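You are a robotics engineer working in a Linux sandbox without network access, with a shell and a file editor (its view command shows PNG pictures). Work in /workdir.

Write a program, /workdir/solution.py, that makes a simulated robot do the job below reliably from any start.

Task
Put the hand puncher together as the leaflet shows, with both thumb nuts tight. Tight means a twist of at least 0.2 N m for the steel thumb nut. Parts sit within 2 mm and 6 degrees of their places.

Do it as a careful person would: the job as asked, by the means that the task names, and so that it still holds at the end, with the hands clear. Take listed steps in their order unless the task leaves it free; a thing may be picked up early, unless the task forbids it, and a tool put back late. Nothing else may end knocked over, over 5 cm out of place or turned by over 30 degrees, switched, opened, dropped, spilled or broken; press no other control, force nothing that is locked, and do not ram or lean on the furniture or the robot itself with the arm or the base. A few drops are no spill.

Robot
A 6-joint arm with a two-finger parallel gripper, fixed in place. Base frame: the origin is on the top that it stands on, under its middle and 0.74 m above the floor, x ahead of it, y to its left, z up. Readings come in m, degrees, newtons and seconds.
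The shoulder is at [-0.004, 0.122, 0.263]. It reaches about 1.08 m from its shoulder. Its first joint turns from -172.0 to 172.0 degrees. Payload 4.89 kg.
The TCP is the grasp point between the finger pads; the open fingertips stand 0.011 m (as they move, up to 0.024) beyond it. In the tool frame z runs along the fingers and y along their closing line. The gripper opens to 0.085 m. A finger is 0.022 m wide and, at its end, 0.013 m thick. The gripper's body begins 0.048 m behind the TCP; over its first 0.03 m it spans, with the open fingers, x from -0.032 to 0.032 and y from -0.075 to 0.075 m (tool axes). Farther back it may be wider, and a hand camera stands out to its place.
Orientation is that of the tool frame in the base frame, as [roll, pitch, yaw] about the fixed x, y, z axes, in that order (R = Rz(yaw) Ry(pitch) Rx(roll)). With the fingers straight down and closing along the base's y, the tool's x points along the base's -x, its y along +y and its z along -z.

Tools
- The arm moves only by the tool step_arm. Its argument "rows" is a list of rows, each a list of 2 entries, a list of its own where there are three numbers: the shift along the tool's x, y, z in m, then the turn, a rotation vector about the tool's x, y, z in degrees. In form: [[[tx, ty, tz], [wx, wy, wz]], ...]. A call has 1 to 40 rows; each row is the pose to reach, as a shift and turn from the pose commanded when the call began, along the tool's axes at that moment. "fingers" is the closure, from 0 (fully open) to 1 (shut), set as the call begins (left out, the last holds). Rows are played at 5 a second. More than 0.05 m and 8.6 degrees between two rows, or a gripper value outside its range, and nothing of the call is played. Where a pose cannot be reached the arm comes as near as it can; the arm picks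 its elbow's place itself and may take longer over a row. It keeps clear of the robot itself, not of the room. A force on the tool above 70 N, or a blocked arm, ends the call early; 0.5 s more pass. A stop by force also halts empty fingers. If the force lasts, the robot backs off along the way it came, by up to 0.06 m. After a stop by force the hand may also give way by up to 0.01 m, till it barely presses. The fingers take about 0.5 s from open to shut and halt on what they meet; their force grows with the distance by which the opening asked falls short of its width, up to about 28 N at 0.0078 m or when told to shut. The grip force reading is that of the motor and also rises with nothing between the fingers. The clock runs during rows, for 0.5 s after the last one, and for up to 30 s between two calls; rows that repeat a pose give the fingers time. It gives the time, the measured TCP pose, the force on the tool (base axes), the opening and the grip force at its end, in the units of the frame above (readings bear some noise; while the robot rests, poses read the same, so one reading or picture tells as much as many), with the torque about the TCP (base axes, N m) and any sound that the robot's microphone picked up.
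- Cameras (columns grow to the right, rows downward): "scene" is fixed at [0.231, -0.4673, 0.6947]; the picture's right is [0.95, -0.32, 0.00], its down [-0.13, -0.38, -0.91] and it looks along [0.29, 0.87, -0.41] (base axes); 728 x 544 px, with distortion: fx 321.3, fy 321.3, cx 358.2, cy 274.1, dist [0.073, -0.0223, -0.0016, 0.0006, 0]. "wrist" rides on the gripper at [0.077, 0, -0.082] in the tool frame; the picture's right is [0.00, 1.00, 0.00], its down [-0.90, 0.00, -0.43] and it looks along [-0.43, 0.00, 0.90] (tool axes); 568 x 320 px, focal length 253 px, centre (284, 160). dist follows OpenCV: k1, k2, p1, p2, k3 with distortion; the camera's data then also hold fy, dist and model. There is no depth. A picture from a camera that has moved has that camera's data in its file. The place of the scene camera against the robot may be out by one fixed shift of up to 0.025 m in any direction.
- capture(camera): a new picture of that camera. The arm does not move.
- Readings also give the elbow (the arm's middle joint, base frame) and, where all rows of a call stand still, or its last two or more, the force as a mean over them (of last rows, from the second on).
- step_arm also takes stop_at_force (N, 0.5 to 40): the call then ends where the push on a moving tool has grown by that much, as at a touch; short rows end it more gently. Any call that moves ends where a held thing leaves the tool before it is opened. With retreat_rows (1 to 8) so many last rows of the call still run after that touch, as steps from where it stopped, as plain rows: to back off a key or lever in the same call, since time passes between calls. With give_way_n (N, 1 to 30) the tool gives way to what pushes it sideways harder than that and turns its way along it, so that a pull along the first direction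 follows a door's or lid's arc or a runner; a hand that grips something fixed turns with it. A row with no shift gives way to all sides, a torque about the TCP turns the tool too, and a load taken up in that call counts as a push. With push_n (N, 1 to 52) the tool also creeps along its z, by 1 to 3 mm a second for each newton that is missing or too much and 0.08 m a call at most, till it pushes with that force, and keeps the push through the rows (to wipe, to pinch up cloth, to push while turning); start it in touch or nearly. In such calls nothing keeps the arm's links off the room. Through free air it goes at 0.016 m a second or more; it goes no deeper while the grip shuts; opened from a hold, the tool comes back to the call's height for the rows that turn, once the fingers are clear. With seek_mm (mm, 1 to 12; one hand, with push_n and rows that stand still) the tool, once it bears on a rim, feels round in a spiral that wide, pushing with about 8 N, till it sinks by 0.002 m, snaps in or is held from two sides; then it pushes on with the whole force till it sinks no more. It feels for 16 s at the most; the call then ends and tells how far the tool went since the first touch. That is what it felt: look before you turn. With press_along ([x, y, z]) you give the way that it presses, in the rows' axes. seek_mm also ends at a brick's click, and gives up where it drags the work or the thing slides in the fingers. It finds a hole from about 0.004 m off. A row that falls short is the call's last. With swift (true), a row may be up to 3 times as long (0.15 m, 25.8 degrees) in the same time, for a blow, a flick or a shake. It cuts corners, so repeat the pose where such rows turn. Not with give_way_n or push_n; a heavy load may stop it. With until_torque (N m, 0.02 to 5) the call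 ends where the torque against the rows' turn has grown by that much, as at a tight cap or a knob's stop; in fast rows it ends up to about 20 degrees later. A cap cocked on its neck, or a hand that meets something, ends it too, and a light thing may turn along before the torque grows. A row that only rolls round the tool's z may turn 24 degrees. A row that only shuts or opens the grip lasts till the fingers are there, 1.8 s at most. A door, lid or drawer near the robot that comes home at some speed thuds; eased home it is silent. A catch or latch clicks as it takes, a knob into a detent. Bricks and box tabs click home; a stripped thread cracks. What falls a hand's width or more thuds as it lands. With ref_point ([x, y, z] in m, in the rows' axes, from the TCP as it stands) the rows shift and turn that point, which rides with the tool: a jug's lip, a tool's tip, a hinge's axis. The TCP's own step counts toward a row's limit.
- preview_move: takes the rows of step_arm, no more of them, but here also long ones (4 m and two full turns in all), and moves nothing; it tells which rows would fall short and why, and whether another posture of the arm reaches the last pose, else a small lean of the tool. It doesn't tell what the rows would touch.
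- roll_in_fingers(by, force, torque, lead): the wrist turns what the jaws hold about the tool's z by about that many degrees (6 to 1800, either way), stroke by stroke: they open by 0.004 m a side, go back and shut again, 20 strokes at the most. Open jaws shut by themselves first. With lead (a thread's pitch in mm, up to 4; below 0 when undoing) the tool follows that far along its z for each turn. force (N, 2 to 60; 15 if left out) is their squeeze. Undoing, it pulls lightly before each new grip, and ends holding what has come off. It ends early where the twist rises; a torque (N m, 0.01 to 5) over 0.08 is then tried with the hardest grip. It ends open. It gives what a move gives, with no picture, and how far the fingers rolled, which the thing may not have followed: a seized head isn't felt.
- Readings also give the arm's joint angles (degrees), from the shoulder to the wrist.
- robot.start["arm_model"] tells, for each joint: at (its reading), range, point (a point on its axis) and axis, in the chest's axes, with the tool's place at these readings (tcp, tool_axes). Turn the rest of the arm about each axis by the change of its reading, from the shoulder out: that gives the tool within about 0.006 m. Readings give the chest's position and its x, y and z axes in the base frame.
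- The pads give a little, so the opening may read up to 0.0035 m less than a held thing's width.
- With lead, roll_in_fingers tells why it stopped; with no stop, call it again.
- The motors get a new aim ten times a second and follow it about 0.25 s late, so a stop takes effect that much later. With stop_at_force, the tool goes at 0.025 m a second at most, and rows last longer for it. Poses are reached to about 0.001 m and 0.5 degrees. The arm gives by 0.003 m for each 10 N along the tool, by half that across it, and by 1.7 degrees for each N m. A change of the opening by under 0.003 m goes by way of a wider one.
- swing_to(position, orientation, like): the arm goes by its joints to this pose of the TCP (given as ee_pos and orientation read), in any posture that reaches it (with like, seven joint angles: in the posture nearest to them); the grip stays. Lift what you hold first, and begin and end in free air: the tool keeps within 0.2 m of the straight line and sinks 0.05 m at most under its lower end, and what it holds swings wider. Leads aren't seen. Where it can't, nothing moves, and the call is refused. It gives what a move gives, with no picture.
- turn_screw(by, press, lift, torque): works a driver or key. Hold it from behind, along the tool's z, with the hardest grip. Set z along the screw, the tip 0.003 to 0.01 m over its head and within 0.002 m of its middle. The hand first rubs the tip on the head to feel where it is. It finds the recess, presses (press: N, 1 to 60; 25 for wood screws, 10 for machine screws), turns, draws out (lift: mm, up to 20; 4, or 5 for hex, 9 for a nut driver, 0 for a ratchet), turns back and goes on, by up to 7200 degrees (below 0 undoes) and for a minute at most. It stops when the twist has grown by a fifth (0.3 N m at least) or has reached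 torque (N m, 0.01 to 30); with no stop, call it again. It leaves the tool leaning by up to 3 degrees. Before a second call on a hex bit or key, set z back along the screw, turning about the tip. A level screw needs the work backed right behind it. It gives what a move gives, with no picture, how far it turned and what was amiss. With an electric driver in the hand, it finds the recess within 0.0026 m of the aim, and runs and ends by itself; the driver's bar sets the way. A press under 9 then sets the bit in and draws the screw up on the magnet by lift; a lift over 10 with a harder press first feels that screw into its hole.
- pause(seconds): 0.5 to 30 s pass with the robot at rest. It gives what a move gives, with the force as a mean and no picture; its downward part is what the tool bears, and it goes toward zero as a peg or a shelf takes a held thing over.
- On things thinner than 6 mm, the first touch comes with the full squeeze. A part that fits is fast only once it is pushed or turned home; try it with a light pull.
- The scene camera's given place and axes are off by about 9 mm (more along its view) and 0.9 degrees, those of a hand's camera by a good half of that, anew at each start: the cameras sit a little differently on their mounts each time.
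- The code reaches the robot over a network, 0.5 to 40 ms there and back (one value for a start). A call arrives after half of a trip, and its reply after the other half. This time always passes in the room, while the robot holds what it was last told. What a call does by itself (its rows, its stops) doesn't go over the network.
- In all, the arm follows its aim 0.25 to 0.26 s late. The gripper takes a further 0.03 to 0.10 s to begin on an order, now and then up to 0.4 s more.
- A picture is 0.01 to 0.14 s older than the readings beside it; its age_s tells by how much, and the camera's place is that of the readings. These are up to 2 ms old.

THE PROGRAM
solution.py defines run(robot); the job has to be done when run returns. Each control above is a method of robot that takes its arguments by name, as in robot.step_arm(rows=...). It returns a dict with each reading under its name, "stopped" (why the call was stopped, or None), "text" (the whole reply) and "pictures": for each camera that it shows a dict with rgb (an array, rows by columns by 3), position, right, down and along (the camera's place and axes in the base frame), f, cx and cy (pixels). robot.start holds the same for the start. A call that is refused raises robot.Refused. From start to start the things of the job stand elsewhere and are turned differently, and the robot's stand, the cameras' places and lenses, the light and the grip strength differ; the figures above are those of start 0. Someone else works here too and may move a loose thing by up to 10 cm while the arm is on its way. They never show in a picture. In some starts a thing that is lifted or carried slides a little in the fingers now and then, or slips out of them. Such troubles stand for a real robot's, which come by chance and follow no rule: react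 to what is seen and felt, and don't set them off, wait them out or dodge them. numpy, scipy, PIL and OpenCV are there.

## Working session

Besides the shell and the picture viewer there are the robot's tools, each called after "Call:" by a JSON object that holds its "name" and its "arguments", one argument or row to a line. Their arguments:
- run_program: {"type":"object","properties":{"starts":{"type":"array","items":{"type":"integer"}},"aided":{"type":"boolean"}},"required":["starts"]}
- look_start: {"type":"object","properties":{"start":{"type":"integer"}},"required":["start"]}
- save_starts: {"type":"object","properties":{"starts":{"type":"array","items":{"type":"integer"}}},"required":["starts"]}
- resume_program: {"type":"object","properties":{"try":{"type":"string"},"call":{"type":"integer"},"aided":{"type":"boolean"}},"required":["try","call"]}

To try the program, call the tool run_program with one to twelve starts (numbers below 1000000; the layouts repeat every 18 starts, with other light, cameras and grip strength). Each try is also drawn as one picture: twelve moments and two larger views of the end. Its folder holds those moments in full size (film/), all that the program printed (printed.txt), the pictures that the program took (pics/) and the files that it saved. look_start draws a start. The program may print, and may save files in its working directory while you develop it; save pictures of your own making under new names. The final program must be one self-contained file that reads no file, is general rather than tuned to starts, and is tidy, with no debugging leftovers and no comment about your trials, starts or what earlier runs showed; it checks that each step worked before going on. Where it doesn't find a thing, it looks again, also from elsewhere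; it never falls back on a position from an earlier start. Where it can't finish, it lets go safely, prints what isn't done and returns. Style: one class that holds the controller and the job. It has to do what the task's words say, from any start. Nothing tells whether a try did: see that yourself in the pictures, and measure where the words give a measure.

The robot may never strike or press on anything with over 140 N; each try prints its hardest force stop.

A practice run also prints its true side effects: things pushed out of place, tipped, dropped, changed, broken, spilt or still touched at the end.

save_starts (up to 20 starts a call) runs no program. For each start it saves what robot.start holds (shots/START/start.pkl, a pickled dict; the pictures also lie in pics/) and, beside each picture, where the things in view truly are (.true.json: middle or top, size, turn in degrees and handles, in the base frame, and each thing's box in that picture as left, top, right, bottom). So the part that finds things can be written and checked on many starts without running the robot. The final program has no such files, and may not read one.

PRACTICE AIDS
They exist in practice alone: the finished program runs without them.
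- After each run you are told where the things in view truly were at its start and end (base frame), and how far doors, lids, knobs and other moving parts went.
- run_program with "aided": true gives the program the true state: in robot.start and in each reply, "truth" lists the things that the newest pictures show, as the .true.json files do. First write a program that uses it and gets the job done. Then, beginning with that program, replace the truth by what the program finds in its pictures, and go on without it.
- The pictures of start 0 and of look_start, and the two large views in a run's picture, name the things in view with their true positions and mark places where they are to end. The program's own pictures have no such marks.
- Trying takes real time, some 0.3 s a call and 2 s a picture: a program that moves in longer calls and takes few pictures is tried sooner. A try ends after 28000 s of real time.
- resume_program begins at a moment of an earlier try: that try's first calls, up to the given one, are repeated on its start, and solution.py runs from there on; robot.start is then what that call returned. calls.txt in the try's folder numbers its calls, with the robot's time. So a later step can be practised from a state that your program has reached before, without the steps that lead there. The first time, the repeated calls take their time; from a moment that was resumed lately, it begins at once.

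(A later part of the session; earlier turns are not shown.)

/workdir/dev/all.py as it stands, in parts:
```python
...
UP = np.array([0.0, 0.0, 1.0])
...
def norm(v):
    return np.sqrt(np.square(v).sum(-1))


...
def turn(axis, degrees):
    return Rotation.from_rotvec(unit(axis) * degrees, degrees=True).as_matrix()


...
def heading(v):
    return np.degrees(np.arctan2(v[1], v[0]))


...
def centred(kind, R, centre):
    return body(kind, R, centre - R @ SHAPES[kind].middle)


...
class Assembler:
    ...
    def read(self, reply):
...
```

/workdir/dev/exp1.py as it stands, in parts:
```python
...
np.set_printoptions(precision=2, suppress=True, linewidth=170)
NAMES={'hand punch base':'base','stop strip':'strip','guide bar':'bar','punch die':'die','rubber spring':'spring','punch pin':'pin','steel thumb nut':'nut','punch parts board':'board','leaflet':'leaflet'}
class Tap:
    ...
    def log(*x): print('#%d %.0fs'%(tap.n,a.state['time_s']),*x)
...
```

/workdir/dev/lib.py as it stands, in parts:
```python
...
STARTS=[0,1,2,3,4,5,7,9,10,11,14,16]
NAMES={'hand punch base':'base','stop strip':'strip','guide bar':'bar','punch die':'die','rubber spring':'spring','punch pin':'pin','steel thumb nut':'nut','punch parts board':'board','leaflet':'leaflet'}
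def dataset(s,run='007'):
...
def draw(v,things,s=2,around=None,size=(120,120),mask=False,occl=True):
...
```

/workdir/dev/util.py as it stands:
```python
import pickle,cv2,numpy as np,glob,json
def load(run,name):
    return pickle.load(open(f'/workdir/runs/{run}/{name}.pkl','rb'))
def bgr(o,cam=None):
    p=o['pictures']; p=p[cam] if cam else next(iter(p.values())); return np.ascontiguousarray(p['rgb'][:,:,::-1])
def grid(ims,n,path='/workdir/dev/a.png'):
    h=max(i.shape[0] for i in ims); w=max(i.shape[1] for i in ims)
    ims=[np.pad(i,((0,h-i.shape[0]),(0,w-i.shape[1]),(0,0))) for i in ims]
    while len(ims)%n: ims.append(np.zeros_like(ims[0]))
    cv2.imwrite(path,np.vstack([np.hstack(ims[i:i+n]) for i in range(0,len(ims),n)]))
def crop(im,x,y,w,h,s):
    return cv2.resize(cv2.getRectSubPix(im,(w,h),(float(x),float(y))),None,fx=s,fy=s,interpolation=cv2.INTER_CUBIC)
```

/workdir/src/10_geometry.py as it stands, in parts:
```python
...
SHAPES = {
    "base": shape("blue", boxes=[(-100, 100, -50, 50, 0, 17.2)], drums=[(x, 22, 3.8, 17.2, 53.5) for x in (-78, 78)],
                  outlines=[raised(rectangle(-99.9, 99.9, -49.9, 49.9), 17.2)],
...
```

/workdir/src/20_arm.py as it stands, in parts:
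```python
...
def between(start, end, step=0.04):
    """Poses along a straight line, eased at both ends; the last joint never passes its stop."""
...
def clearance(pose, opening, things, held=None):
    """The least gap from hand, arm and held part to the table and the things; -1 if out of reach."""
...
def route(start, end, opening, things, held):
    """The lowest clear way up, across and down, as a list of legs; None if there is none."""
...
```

```bash
cd /workdir; for s in 4 6; do echo == $s; sed -E 's/stopped in row [0-9]+: //; s/the commanded pose is now the measured one//; s/\| chest.*//; s/ol.s z of.*\| the tool//; s/ (z )?of: \[[^]]*\] \| the tool//; s/.opening: [0-9.]*., .grip_force: [0-9.]*.//' runs/008_start$s/printed.txt | cut -c1-520 | head -62; done
```

```text
== 4
#14 29s cal [ 1.87 -1.38 -9.08] [492.45  12.72  -0.  ]
#19 36s die fit-truth [-0.4  -0.13 -0.  ]
#26 48s  approach False [ 0.1  -0.27  0.31] lean 0
#31 55s  shut 0.0221 30.4 [ 0.   0.7 -0.6] [-0.3   0.03 -0.09]
#37 66s  inhand [-0.74  0.01  0.81] [ 0.03 -1.76  0.  ] base [ 0.25  0.39 -0.  ] open 0.0221 F [-0.3  0.1 -0.6]
#42 74s  down True [ 0.   -0.29  2.4 ] [1.3 0.9 0.1] [-0.02, -0.06, 0.0]
#43 79s  seek it sank and bears again, or is held from two sides;  [ 0.8   0.61 -0.4 ] [-0.6 -0.7  0.9] 's went since the first touch: [0.0007, 0.0008, 0.0001] 
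#44 80s  down True [ 0.8   0.71 -0.4 ] [0.4 0.8 0.2] [0.02, 0.04, 0.01]
#47 84s  truth [-0.43  1.2  -0.7 ] 0 [0.011, 0.028]
#52 93s die fit-truth [ 0.21 -0.69  0.  ]
#59 106s  approach False [ 0.09  1.09 -0.2 ] lean 0
#61 108s  shut 0.0212 30.7 [-0.3  0.3 -0.1] [-0.01 -0.31  0.  ]
#67 120s  inhand [-0.83  0.11  0.2 ] [ 0.02 -1.99  0.  ] base [-0.08  0.24 -0.  ] open 0.0212 F [-0.1  0.7 -0.4]
#72 128s  down True [ 0.08  0.6  -0.61] [ 1.3  0.  -0.1] [-0.03, -0.03, 0.05]
#75 132s  truth [-1.18 -0.29 -0.71] 0 [0.011, 0.028]
#80 140s strip fit-truth [-0.53 -0.13 -0.  ]
#87 153s  approach False [ 0.38 -0.23  0.01] lean 0
#92 160s  shut 0.0221 30.6 [ 0.  -0.1 -0.4] [-0.32 -0.43  0.81]
#99 171s  inhand [-0.25  0.07  0.46] [0.08 0.46 0.24] base [-0.01 -0.14 -0.  ] open 0.0221 F [-0.2 -0.8  0. ]
#104 178s  down True [-0.03  0.36 36.1 ] [ 0.  -0.4 -0.6] [0.02, 0.03, 0.02]
#105 191s  seek it sank and bears again, or is held from two sides;  [1.47 0.26 0.5 ] [-0.6 -0.7  0.2]  went since the first touch: [0.0013, -0.0001, -0.0001] 
#106 192s  down True [1.47 0.26 0.5 ] [-0.5  1.  -0.5] [-0.11, -0.01, 0.03]
#109 196s  truth [-1.18  1.    1.3 ] 0 [0.018, 0.031]
#114 205s bar fit-truth [-0.56 -0.71 -0.  ]
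#121 220s  approach False [-0.07 -0.24  0.39] lean 5
#126 226s  shut 0.0583 30.3 [ 0.5  0.2 -1. ] [-0.27  0.36  0.29]
#133 239s  inhand [-0.29  0.16  0.37] [-0.01  0.23  0.28] base [ 0.19 -0.01 -0.  ] open 0.0583 F [ 0.2  0.2 -3.4]
#138 251s  down True [-0.07  0.37  0.7 ] [-0.1  0.1 -3.9] [0.02, 0.02, -0.01]
#141 254s  truth [-0.51 -0.08  0.8 ] 0 [0.031, 0.045]
#146 265s nut fit-truth [-0.51 -0.59  0.  ]
#153 281s  approach False [ 0.51 -0.21  0.67] lean 0
#158 287s  shut 0.0003 23.7 [ 0.7 -0.8  0.8] [-0.49  0.59 -0.23]
#165 298s  inhand [-0.13  0.   -0.07] [-0.   -0.02  0.  ] base [-0.46 -1.02  0.  ] open 0.0003 F [-0.2 -0.4 -0.1]
#170 305s  down True [ 0.13 -0.05  7.92] [-1.  -0.2 -0.9] [0.02, 0.0, -0.01]
#171 307s  roll the jaws are shut, and hold nothing [ 0.23 -0.05  7.82] [-0.1 -1.1 -0.1] ['orientation: [-179.9, 0.3, -39.7]', 'mean force: [-0.09, 0.11, 0.25]', 'wrist_torque: [0.01, 0.01, -0.03]', , 'fingers rolled: 0.0', 'strokes: 0', 'stopped: the jaws are shut, and hold nothing']
#172 307s [{'name': 'steel thumb nut', 'centre': [0.797, -0.149, 0.008], 'size': [0.027, 0.027, 0.015], 'yaw': 170.0, 'tilt': 0, 'foot_top_z': [0.0, 0.015]}, {'name': 'steel thumb nut', 'centre': [0.623, -0.038, 0.008], 'size': [0.027, 0.027, 0.015], 'yaw': -34.0, 'tilt': 0, 'foot_top_z': [0.0, 0.015]}]
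['stopped', 'text', 'time_s', 'ee_pos', 'orientation', 'ft_force', 'mean force', 'wrist_torque', 'opening', 'grip_force', 'joint angles', 'elbow', 'chest position', 'chest axes', 'fingers rolled', 'strokes', 'truth', 'pictures']
#173 310s  roll the jaws are shut, and hold nothing [ 0.23 -0.05  7.82] [ 0.  -0.1  0.5] ['orientation: [-179.9, 0.3, -39.7]', 'mean force: [0.23, -0.09, 0.18]', 'wrist_torque: [0.03, -0.01, -0.01]', , 'fingers rolled: 0.0', 'strokes: 0', 'stopped: the jaws are shut, and hold nothing']
#174 310s [{'name': 'steel thumb nut', 'centre': [0.797, -0.149, 0.008], 'size': [0.027, 0.027, 0.015], 'yaw': 170.0, 'tilt': 0, 'foot_top_z': [0.0, 0.015]}, {'name': 'steel thumb nut', 'centre': [0.623, -0.038, 0.008], 'size': [0.027, 0.027, 0.015], 'yaw': -34.0, 'tilt': 0, 'foot_top_z': [0.0, 0.015]}]
#175 312s  roll the jaws are shut, and hold nothing [ 0.23 -0.05  7.82] [ 0.7 -0.1 -0.7] ['orientation: [-179.9, 0.3, -39.7]', 'mean force: [0.03, 0.15, 0.16]', 'wrist_torque: [-0.03, 0.02, 0.0]', , 'fingers rolled: 0.0', 'strokes: 0', 'stopped: the jaws are shut, and hold nothing']
#176 312s [{'name': 'steel thumb nut', 'centre': [0.797, -0.149, 0.008], 'size': [0.027, 0.027, 0.015], 'yaw': 170.0, 'tilt': 0, 'foot_top_z': [0.0, 0.015]}, {'name': 'steel thumb nut', 'centre': [0.623, -0.038, 0.008], 'size': [0.027, 0.027, 0.015], 'yaw': -34.0, 'tilt': 0, 'foot_top_z': [0.0, 0.015]}]
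#177 314s  roll the jaws are shut, and hold nothing [ 0.23 -0.05  7.82] [-0.8 -0.6 -0.8] ['orientation: [-179.9, 0.3, -39.7]', 'mean force: [-0.1, 0.11, 0.24]', 'wrist_torque: [-0.04, 0.01, -0.02]', , 'fingers rolled: 0.0', 'strokes: 0', 'stopped: the jaws are shut, and hold nothing']
#178 314s [{'name': 'steel thumb nut', 'centre': [0.797, -0.149, 0.008], 'size': [0.027, 0.027, 0.015], 'yaw': 170.0, 'tilt': 0, 'foot_top_z': [0.0, 0.015]}, {'name': 'steel thumb nut', 'centre': [0.623, -0.038, 0.008], 'size': [0.027, 0.027, 0.015], 'yaw': -34.0, 'tilt': 0, 'foot_top_z': [0.0, 0.015]}]
#181 317s  truth [119.84 111.66 -43.7 ] 0 [0.0, 0.015]
#186 327s nut fit-truth [-0.58 -0.19  0.  ]
#193 339s  approach False [-0.02  0.39  0.68] lean 0
#198 346s  shut 0.0267 30.8 [ 0.  -0.3 -0.3] [ 0.28 -0.11 -0.22]
#205 357s  inhand [-0.16  0.04 -0.41] [ 0.03 -0.41  0.  ] base [-0.44  1.18 -0.  ] open 0.0267 F [ 0.2  0.  -0.4]
#210 364s  down True [0.21 0.75 8.19] [-1.   1.   0.3] [0.0, -0.02, -0.03]
#211 425s  roll None [-0.09  0.25  2.59] [ 0.1 -1.   0.3] ['orientation: [-179.3, -0.1, 0.9]', 'mean force: [0.02, 0.11, -0.11]', 'wrist_torque: [-0.02, 0.02, -0.02]', , 'fingers rolled: 1210.0', 'strokes: 7']
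#212 425s [{'name': 'steel thumb nut', 'centre': [0.509, -0.066, 0.056], 'size': [0.027, 0.027, 0.015], 'yaw': 42.0, 'tilt': 0, 'foot_top_z': [0.048, 0.063]}, {'name': 'steel thumb nut', 'centre': [0.623, -0.038, 0.008], 'size': [0.027, 0.027, 0.015], 'yaw': -34.0, 'tilt': 0, 'foot_top_z': [0.0, 0.015]}]
['stopped', 'text', 'time_s', 'ee_pos', 'orientation', 'ft_force', 'mean force', 'wrist_torque', 'opening', 'grip_force', 'joint angles', 'elbow', 'chest position', 'chest axes', 'fingers rolled', 'strokes', 'truth', 'pictures']
#213 500s  roll the twist at the wrist rose to the torque asked for [-1.09 -0.05 -0.81] [ 0.5 -0.4 -0.5] ['orientation: [179.3, -0.8, 153.4]', 'mean force: [0.11, -0.08, -0.05]', 'wrist_torque: [0.0, 0.0, 0.02]', , 'fingers rolled: 980.0', 'strokes: 8', 'stopped: the twist at the wrist rose to the torque asked for']
#214 500s [{'name': 'steel thumb nut', 'centre': [0.508, -0.067, 0.052], 'size': [0.027, 0.027, 0.015], 'yaw': 141.0, 'tilt': 0, 'foot_top_z': [0.045, 0.06]}, {'name': 'steel thumb nut', 'centre': [0.623, -0.038, 0.008], 'size': [0.027, 0.027, 0.015], 'yaw': -34.0, 'tilt': 0, 'foot_top_z': [0.0, 0.015]}]
#217 503s  truth [ 0.51 -1.14  0.29] 0 [0.045, 0.06]
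#222 511s spring fit-truth [-0.19 -0.54 -0.  ]
#229 525s  approach False [-0.31  0.24  0.77] lean 0
#234 531s  shut 0.0184 30.8 [-0.7 -0.2  0.3] [ 0.79  0.34 -0.43]
#238 540s  inhand [-0.01 -0.08  1.4 ] [-0.02 -0.63 -0.  ] base [ 0.02 -0.25  0.  ] open 0.0184 F [-0.1 -0.4  0.5]
#243 547s  down True [0.7  0.25 1.9 ] [-0.1  0.3 -0.4] [0.03, 0.0, 0.03]
#244 552s  seek it sank and bears again, or is held from two sides;  [1.2  1.15 1.9 ] [-0.8 -1.1  0.1] s went since the first touch: [0.0003, 0.0008, 0.0001] 
#245 553s  down True [1.1  1.15 1.9 ] [0.5 0.3 0.9] [-0.02, -0.01, 0.01]
== 6
#14 28s cal [-0.66  2.61  8.45] [485.89 -24.72   0.  ]
#19 36s die fit-truth [-0.3   0.23 -0.  ]
#25 48s  approach False [-0.2   0.17  0.31] lean 0
#30 54s  shut 0.0213 31.0 [0.7 0.2 0.6] [ 1.   -0.03  0.31]
#36 67s  inhand [-1.07 -0.03  0.87] [-0.01  1.82  0.  ] base [0.33 0.04 0.  ] open 0.0213 F [-0.7  0.4 -0.4]
#41 76s  down True [ 0.46 -0.05 -0.8 ] [-0.8 -0.2  1.1] [0.02, 0.0, 0.03]
#44 79s  truth [-0.34 -0.52 -0.7 ] 0 [0.011, 0.028]
#49 89s die fit-truth [-0.31  0.69  0.  ]
#57 108s  approach False [-0.82 -1.07 -0.08] lean 45
#62 115s  shut 0.0215 31.1 [-0.7 -0.6  0.6] [-0.22  0.03  0.12]
#68 128s  inhand [-1.07  0.01  0.01] [ 0.03 -2.17 -0.03] base [0.35 1.48 0.  ] open 0.0215 F [ 0.5 -0.5 -0.5]
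#73 136s  down True [ 0.41 -0.45  5.39] [-0.2 -0.7  0.6] [-0.02, 0.01, 0.0]
#74 154s  seek None [-0.59 -0.05 -1.01] [-10.6  -7.8   3.7] 8.4, 0.0, 140.1, 145.6, 50.0, -123.3] | elbow: [0.2076, -0.135, 0.6372] | joints allow a turn about the to went since the first touch: [-0.0007, 0.001, 0.0001] 
#75 155s  down True [-0.79 -0.15 -0.91] [-0.2 -1.5  1.2] [0.0, 0.01, 0.0]
#78 158s  truth [ 0.44  0.94 -0.71] 0 [0.011, 0.028]
#83 167s strip fit-truth [-0.47  0.86 -0.02]
#90 181s  approach False [-0.01  0.18 -0.18] lean 0
#95 188s  shut 0.0221 30.6 [-0.5  0.  -0.2] [-0.11 -0.32  0.22]
#102 201s  inhand [-0.52 -0.04  0.11] [0.01 0.43 0.16] base [-0.26 -0.67  0.  ] open 0.0221 F [-0.4 -0.4 -0.7]
#108 216s  down True [-0.57 -0.64  0.88] [-0.5 -0.4  0.6] [-0.02, -0.03, -0.02]
#111 220s  truth [-0.55  0.58  1.3 ] 0 [0.018, 0.031]
#116 229s bar fit-truth [ 0.26 -0.27 -0.01]
#123 242s  approach False [0.04 0.47 0.64] lean 0
#128 249s  shut 0.0577 31.0 [1.8 0.3 0. ] [-0.26 -0.33 -0.06]
#135 262s  inhand [-0.04 -0.3   0.37] [-0.1   0.57  0.12] base [-0.44 -0.27 -0.  ] open 0.0577 F [-0.2  0.3 -5.2]
#140 274s  down True [0.53 0.17 0.89] [ 0.6 -0.4 -2.5] [-0.08, -0.03, -0.02]
#143 278s  truth [-0.44  0.05  0.8 ] 0 [0.031, 0.045]
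#148 286s nut fit-truth [ 0.55 -0.18  0.  ]
#155 298s  approach False [-0.25  0.18  0.57] lean 0
#160 305s  shut 0.0266 30.2 [ 0.6 -1.2 -0.1] [-0.15  0.18  0.27]
#167 315s  inhand [-0.81  0.02  0.39] [ 0.04  1.83 -0.  ] base [-0.31  0.03  0.  ] open 0.0266 F [-0.3 -0.2 -1. ]
#172 323s  down True [-0.27 -0.24  8.11] [ 0.7 -0.1 -0.8] [-0.02, -0.01, 0.01]
#173 383s  roll None [-1.27 -0.54  3.71] [-0.7 -0.2  0.6] ['orientation: [-179.4, 0.2, -5.8]', 'mean force: [0.09, 0.04, 0.01]', 'wrist_torque: [-0.03, 0.02, 0.02]', , 'fingers rolled: 1010.0', 'strokes: 7']
#174 383s [{'name': 'steel thumb nut', 'centre': [0.507, -0.103, 0.056], 'size': [0.027, 0.027, 0.015], 'yaw': -82.0, 'tilt': 0, 'foot_top_z': [0.049, 0.064]}, {'name': 'steel thumb nut', 'centre': [0.853, -0.154, 0.008], 'size': [0.027, 0.027, 0.015], 'yaw': -90.0, 'tilt': 0, 'foot_top_z': [0.0, 0.015]}]
['stopped', 'text', 'time_s', 'ee_pos', 'orientation', 'ft_force', 'mean force', 'wrist_torque', 'opening', 'grip_force', 'joint angles', 'elbow', 'chest position', 'chest axes', 'fingers rolled', 'strokes', 'truth', 'pictures']
#175 452s  roll None [-1.97 -0.74 -0.29] [ 0.6 -0.8 -0.1] ['orientation: [-179.8, -0.4, -6.2]', 'mean force: [0.0, -0.17, -0.02]', 'wrist_torque: [-0.02, 0.03, 0.01]', , 'fingers rolled: 1080.0', 'strokes: 7']
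#176 452s [{'name': 'steel thumb nut', 'centre': [0.506, -0.103, 0.053], 'size': [0.027, 0.027, 0.015], 'yaw': -81.0, 'tilt': 0, 'foot_top_z': [0.045, 0.06]}, {'name': 'steel thumb nut', 'centre': [0.853, -0.154, 0.008], 'size': [0.027, 0.027, 0.015], 'yaw': -90.0, 'tilt': 0, 'foot_top_z': [0.0, 0.015]}]
#179 456s  truth [0.68 1.5  1.31] 0 [0.045, 0.06]
#184 468s nut fit-truth [-0.12 -0.42  0.  ]
#188 477s  approach False [ 0.92 -0.88 -0.02] lean 0
#193 484s  shut 0.0275 30.7 [-0.5  0.   0.9] [ 0.72  0.22 -0.52]
#200 496s  inhand [-0.8  -0.01  0.62] [-0.07  1.76  0.  ] base [-1.73 -0.81  0.  ] open 0.0275 F [-0.3 -0.4  0.1]
#205 504s  down True [0.86 0.68 9.69] [-0.1  0.3  0.2] [-0.02, 0.01, -0.03]
#206 562s  roll None [-0.94 -0.72  6.39] [-0.2 -0.1  0.6] ['orientation: [-179.4, 0.2, 10.4]', 'mean force: [-0.21, -0.23, -0.22]', 'wrist_torque: [0.04, 0.01, 0.01]', , 'fingers rolled: 990.0', 'strokes: 7']
#207 562s [{'name': 'steel thumb nut', 'centre': [0.506, -0.103, 0.053], 'size': [0.027, 0.027, 0.015], 'yaw': -81.0, 'tilt': 0, 'foot_top_z': [0.045, 0.06]}, {'name': 'steel thumb nut', 'centre': [0.425, 0.03, 0.057], 'size': [0.027, 0.027, 0.015], 'yaw': 30.0, 'tilt': 0, 'foot_top_z': [0.049, 0.064]}]
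['stopped', 'text', 'time_s', 'ee_pos', 'orientation', 'ft_force', 'mean force', 'wrist_torque', 'opening', 'grip_force', 'joint angles', 'elbow', 'chest position', 'chest axes', 'fingers rolled', 'strokes', 'truth', 'pictures']
#208 633s  roll None [-1.14 -0.72  0.99] [-0.3 -0.3 -0.4] ['orientation: [-179.5, 0.4, 10.0]', 'mean force: [0.02, -0.09, -0.1]', 'wrist_torque: [-0.01, -0.01, 0.01]', , 'fingers rolled: 1080.0', 'strokes: 7']
#209 633s [{'name': 'steel thumb nut', 'centre': [0.506, -0.103, 0.053], 'size': [0.027, 0.027, 0.015], 'yaw': -81.0, 'tilt': 0, 'foot_top_z': [0.045, 0.06]}, {'name': 'steel thumb nut', 'centre': [0.425, 0.03, 0.053], 'size': [0.027, 0.027, 0.015], 'yaw': 25.0, 'tilt': 0, 'foot_top_z': [0.046, 0.061]}]
#212 636s  truth [0.41 1.57 1.29] 0 [0.046, 0.061]
#217 644s spring fit-truth [-0.47  0.76  0.  ]
#224 656s  approach False [ 0.47 -0.36  0.57] lean 0
#229 663s  shut 0.0187 31.0 [-1.  -0.4  0.2] [-0.13  0.24 -0.93]
#235 673s  inhand [-0.64 -0.12  0.8 ] [-0.06 -0.36 -0.  ] base [-1.34  0.24 -0.  ] open 0.0187 F [-1.4  0.3  0.2]
#240 681s  down True [0.88 0.47 3.71] [-0.1 -0.4  1.6] [0.02, 0.0, -0.01]
#241 688s  seek it sank and bears again, or is held from two sides;  [-2.22  0.77  0.81] [ 0.  -1.6  1.6]  went since the first touch: [-0.0031, 0.0008, -0.0027] 
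#242 690s  down True [-2.22  0.77  0.81] [ 0.8  0.3 -0.4] [-0.01, -0.03, -0.01]
#245 693s  truth [2.07 1.52 1.8 ] 0 [0.042, 0.062]
#250 701s spring fit-truth [ 0.06 -0.   -0.  ]
#257 721s  approach False [ 0.44  0.4  -0.13] lean 0
#262 728s  shut 0.019 31.1 [-0.2 -0.5  0. ] [-0.26 -0.1   0.67]
#268 739s  inhand [-1.37 -0.18  1.31] [-0.14 -0.55 -0.  ] base [-1.67 -0.48 -0.  ] open 0.019 F [ 0.5  0.3 -0.1]
#273 746s  down True [-0.13  0.31  4.49] [-0.1  0.8  0.2] [0.01, 0.01, -0.01]
```

View /workdir/runs/008_start6/film.png

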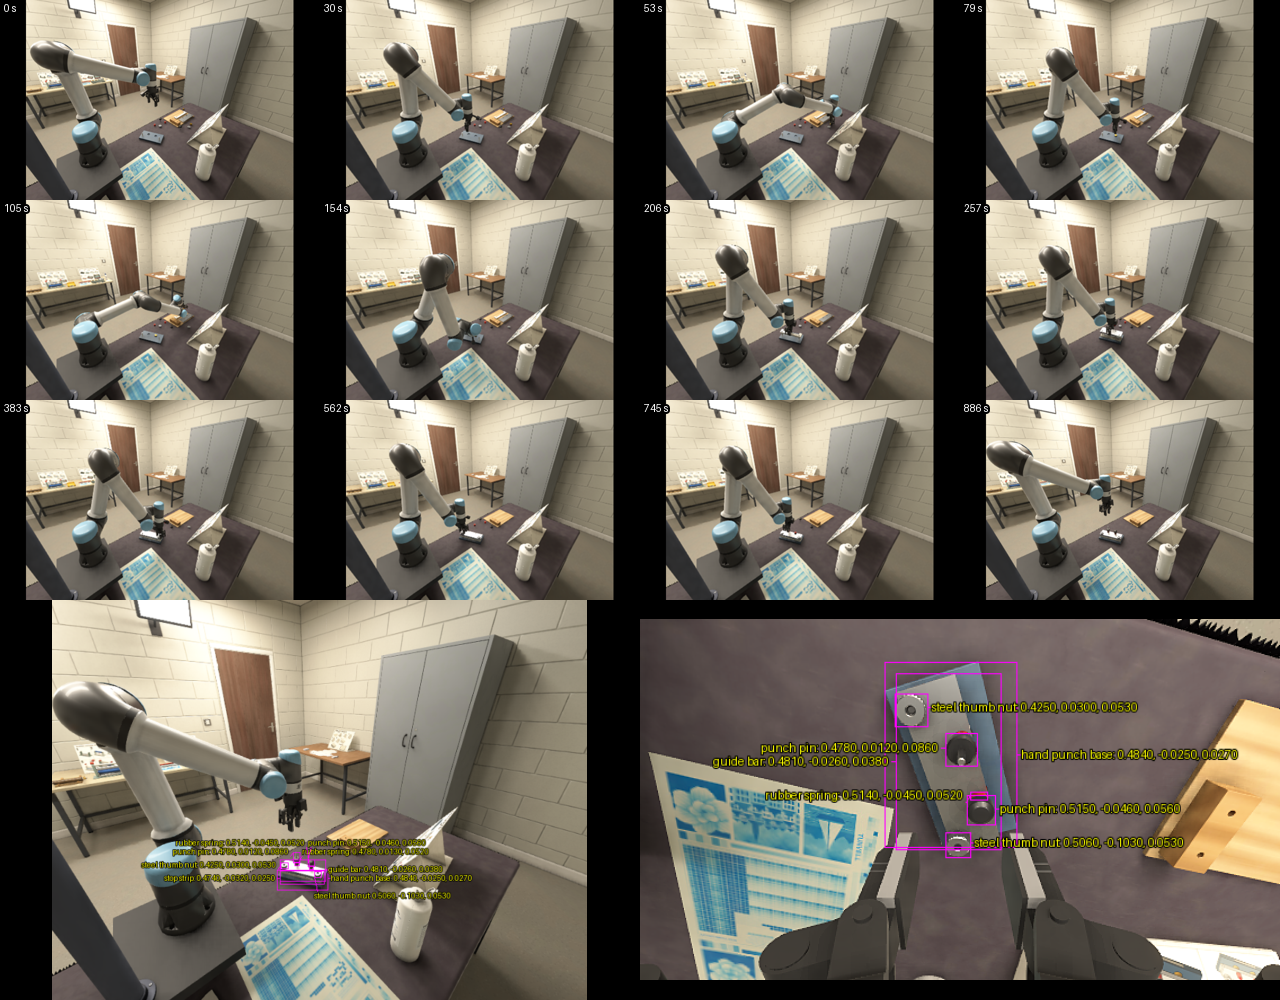

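```bash
cd /workdir
cd dev && cat > v3.py <<'E'
from lib import *
V,B=dataset(6,'008'); tgt=np.array([.768,-.117,.024]); ims=[]
for n,v in V.items():
    o=pickle.load(open(f'/workdir/runs/008_start6/{n}.pkl','rb'))
    t=[t for t in o['truth'] if t['name']=='punch pin' and norm(np.array(t['centre'])-tgt)<.03]
    if t:
        print(n,t[0]['centre'],t[0]['tilt'],t[0]['yaw'],end='; ')
        im=draw(v,[],s=3,around=tgt,size=(90,90)); cv2.putText(im,n,(3,15),0,.5,(0,255,0)); ims.append(im)
tile(ims[:6]+ims[-6:],6)
E
python v3.py; grep -A7 -B0 "punch pin" ../shots/6/pics/*scene*.true.json | tr -d ' \n' | cut -c1-600
```

```text
v002 [0.768, -0.117, 0.024] 0 -179.0; v004 [0.768, -0.117, 0.024] 0 -179.0; v006 [0.768, -0.117, 0.024] 0 -179.0; v008 [0.768, -0.117, 0.024] 0 -179.0; v010 [0.768, -0.117, 0.024] 0 -179.0; v012 [0.768, -0.117, 0.024] 0 -179.0; v014 [0.768, -0.117, 0.024] 0 -179.0; {"time_s":0.0,"things":[{"name":"handpunchbase","centre":[0.486,-0.025,0.027],"size":[0.2,0.1,0.054],"yaw":122.0,"tilt":0,"foot_top_z":[0.0,0.054],"box":[307,354,375,393]},{"name":"stopstrip","centre":[0.953,0.035,0.016],"size":[0.19,0.041,0.013],"yaw":-178.0,"tilt":0,"foot_top_z":[0.009,0.022],"box":[403,302,438,325]},{"name":"guidebar","centre":[0.955,-0.043,0.016],"size":[0.19,0.058,0.014],"yaw":-178.0,"tilt":0,"foot_top_z":[0.009,0.023],"box":[415,308,455,335]},{"name":"punchdie","centre":[0.908,-0.14,0.009],"size":[0.022,0.022,0.017],"yaw":-157.0,"tilt":0,"foot_top_z":[0.0,0.017],"box":[4
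```

View /workdir/dev/a.png

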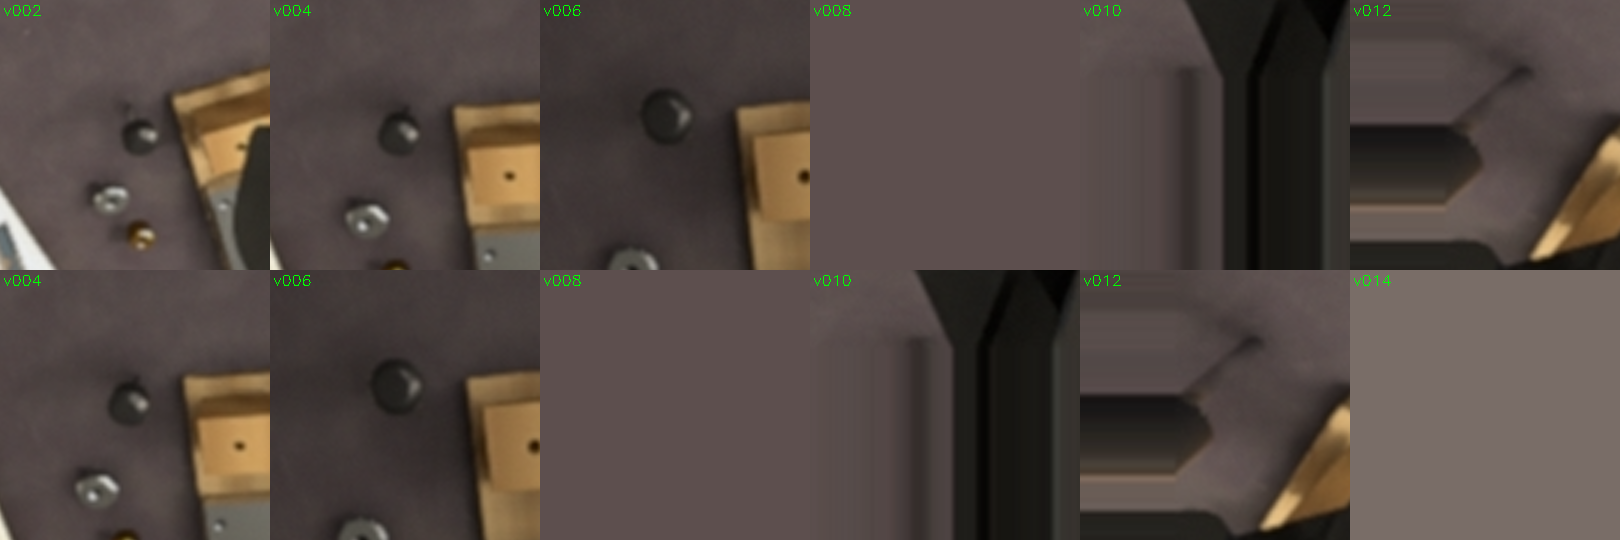

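```bash
cd /workdir/dev && cat > trace.py <<'E'
import sys,glob,pickle,os,numpy as np
run,kind=sys.argv[1:3]; last=None
for f in sorted(glob.glob(f'/workdir/runs/{run}/v*.pkl')):
    o=pickle.load(open(f,'rb')); t=[(tuple(t['centre']),t['tilt']) for t in o.get('truth',[]) if kind in t['name']]
    if t!=last: print(os.path.basename(f),o['state']['time_s'],o['state']['ee_pos'],o['state']['orientation'],t)
    last=t
E
python trace.py 008_start6 pin | cut -c1-170; python trace.py 008_start4 nut | cut -c1-170 | sed -n 1,14p
```

```text
v002.pkl 3.5 [0.4224, -0.1533, 0.3995] [179.7, 4.9, 159.9] [((0.7, 0.105, 0.024), 0), ((0.768, -0.117, 0.024), 0)]
v017.pkl 33.5 [0.8387, -0.1512, 0.0599] [-179.9, -0.3, -48.1] [((0.7, 0.105, 0.024), 0), ((0.721, -0.043, 0.024), 180)]
v301.pkl 797.0 [0.5165, -0.0455, 0.1208] [179.6, -0.1, 92.3] [((0.517, -0.045, 0.091), 0), ((0.721, -0.043, 0.024), 180)]
v311.pkl 815.4 [0.5163, -0.0459, 0.1256] [-179.0, -0.2, 91.9] [((0.516, -0.045, 0.056), 0), ((0.721, -0.043, 0.024), 180)]
v334.pkl 854.9 [0.4811, 0.0123, 0.1202] [179.6, 0.1, 105.4] [((0.516, -0.045, 0.056), 0), ((0.482, 0.012, 0.092), 180)]
v344.pkl 884.1 [0.4777, 0.0135, 0.1536] [-179.7, 0.3, 105.7] [((0.515, -0.046, 0.056), 0), ((0.478, 0.012, 0.086), 180)]
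v002.pkl 5.1 [0.4224, -0.1543, 0.4002] [-179.9, 4.8, 160.2] [((0.797, -0.149, 0.008), 0), ((0.623, -0.117, 0.008), 0)]
v159.pkl 287.0 [0.622, -0.117, 0.026] [-179.7, 0.1, -59.7] [((0.797, -0.149, 0.008), 0), ((0.623, -0.038, 0.008), 0)]
v199.pkl 345.9 [0.7967, -0.1493, 0.026] [179.9, 0.2, -44.6] [((0.797, -0.149, 0.008), 1), ((0.623, -0.038, 0.008), 0)]
v205.pkl 357.1 [0.5084, -0.0661, 0.0861] [179.9, 0.3, -48.6] [((0.508, -0.066, 0.068), 1), ((0.623, -0.038, 0.008), 0)]
v212.pkl 425.4 [0.5093, -0.0665, 0.0728] [-179.3, -0.1, 0.9] [((0.509, -0.066, 0.056), 0), ((0.623, -0.038, 0.008), 0)]
v214.pkl 499.9 [0.5083, -0.0668, 0.0694] [179.3, -0.8, 153.4] [((0.508, -0.067, 0.052), 0), ((0.623, -0.038, 0.008), 0)]
```

```bash
cd /workdir/dev && cat > v4.py <<'E'
from lib import *
def pose(n):
    st=pickle.load(open(f'/workdir/runs/008_start6/{n}.pkl','rb'))['state']; return np.array(st['ee_pos']),Rotation.from_euler('xyz',st['orientation'],degrees=True).as_matrix()
T={}
for n in ('v002','v004','v006'):
    for t in pickle.load(open(f'/workdir/runs/008_start6/{n}.pkl','rb'))['truth']:
        if t['name'] in NAMES: T[(NAMES[t['name']],tuple(np.round(t['centre'],2)))]=t
B=[centred(k[0],turn(UP,t['yaw']),np.array(t['centre'])) for k,t in T.items()]
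pin=[b for b in B if b.kind=='pin' and b.p[1]<0][0]
a,b=pose('v014'),pose('v017'); print(a[0],b[0])
legs=route(a,b,.0853,B,None); s=a
for e,step in legs:
    if norm(e[0]-s[0])>1e-4:
        for q in between(s,e,step): print(q[0],'%.0f %.3f'%(heading(-q[1][:,0]),clearance(q,.0853,[pin])))
    s=e
E
python v4.py; sed -n 13,19p ../runs/008_start6/calls.txt; ls ../runs/008_start6/film
```

```text
[ 0.471 -0.008  0.118] [ 0.839 -0.151  0.06 ]
[ 0.482 -0.013  0.116] 132 0.105
[ 0.505 -0.021  0.112] 132 0.101
[ 0.538 -0.034  0.107] 132 0.096
[ 0.571 -0.047  0.102] 132 0.091
[ 0.605 -0.06   0.097] 132 0.086
[ 0.638 -0.073  0.091] 132 0.080
[ 0.672 -0.086  0.086] 132 0.063
[ 0.705 -0.099  0.081] 132 0.031
[ 0.738 -0.112  0.076] 132 0.018
[ 0.772 -0.125  0.07 ] 132 0.026
[ 0.805 -0.138  0.065] 132 0.028
[ 0.828 -0.147  0.062] 132 0.040
[ 0.839 -0.151  0.06 ] 132 0.049
13 28.1 s step_arm
14 28.1 s capture
15 29.5 s step_arm
16 33.5 s step_arm
17 33.5 s capture
18 36.1 s step_arm
19 36.1 s capture
00_0s.png
01_30s.png
02_53s.png
03_79s.png
04_105s.png
05_154s.png
06_206s.png
07_257s.png
08_383s.png
09_562s.png
10_745s.png
11_886s.png
```

```bash
cd /workdir
python - <<'E'
s=open('src/10_geometry.py').read()
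s=s.replace("boxes=[(-100, 100, -50, 50, 0, 17.2)], drums=[(x, 22, 3.8, 17.2, 53.5)","boxes=[(-100, 100, -50, 50, 0, 17.6)], drums=[(x, 22, 3.8, 17.6, 53.5)")
open('src/10_geometry.py','w').write(s)
E
cd dev && cat > t7.py <<'E'
from lib import *
E=pickle.load(open('cal.pkl','rb'))
def tones(rgb):
    r,g,b=np.moveaxis(np.log(cv2.GaussianBlur(rgb.astype(np.float32),(0,0),1.0)+8)*100,2,0)
    return np.dstack([r-b,(r+b)/2-g,g])
def cloth_tone(views):
    t=np.vstack([tones(v.rgb)[v.free>0][::7] for v in views])
    ref=np.median(t[t[:,2]<np.percentile(t[:,2],35)],0)
    return np.median(t[(abs(t-ref)<[6,4,40]).all(1)],0)
def ramp(x,a,b): return np.clip((x-a)/(b-a),0,1)
def classes(t):
    warm,mag,light=np.moveaxis(t,2,0)
    c={}
    c['red']=ramp(mag,8,18)*ramp(warm,30,60)
    c['brass']=np.maximum(ramp(mag,-19,-26)*ramp(warm,25,45),ramp(warm,80,100)*ramp(mag,0,-10))
    c['wood']=ramp(warm,18,28)*ramp(mag,0,-5)*(1-c['brass'])
    c['blue']=ramp(warm,-8,-16)*ramp(light,90,70)*ramp(warm,-75,-60)
    plain=ramp(warm,-16,-8)*ramp(warm,28,18)
    c['cloth']=ramp(abs(warm),14,8)*ramp(mag,-5,-2.5)*ramp(light,55,35)*ramp(light,-70,-50)
    plain=plain*(1-c['cloth'])
    c['white']=plain*ramp(light,65,85)
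    c['grey']=plain*ramp(light,-30,-5)
    c['black']=plain*ramp(light,15,-10)
    return c
def paint(c):
    col=dict(red=(0,0,255),brass=(0,255,255),wood=(30,80,120),blue=(255,0,0),cloth=(60,0,60),white=(100,100,100),grey=(130,150,130),black=(0,255,0))
    return np.clip(sum(c[k][...,None]*np.array(v) for k,v in col.items()),0,255).astype(np.uint8)
if __name__=='__main__':
    ims=[]
    for s in STARTS:
        V,B=dataset(s); ref=cloth_tone([V[n] for n in ('o0','o1')]); print(s,ref)
        ims.append(paint(classes(tones(V['s2'].rgb)-ref)))
    tile(ims,3)
E
python t7.py
```

```text
0 [  2.411   7.35  417.797]
1 [  3.249   8.324 424.788]
2 [  1.336   8.008 422.83 ]
3 [  4.872   5.905 417.991]
4 [  7.33    7.147 440.452]
5 [ -0.597   5.418 429.112]
7 [  8.372   7.317 429.293]
9 [ 12.295   7.585 426.545]
10 [  3.794   9.302 425.367]
11 [  4.512   7.781 435.226]
14 [  5.08    7.168 424.593]
16 [  7.746   8.404 439.483]
```

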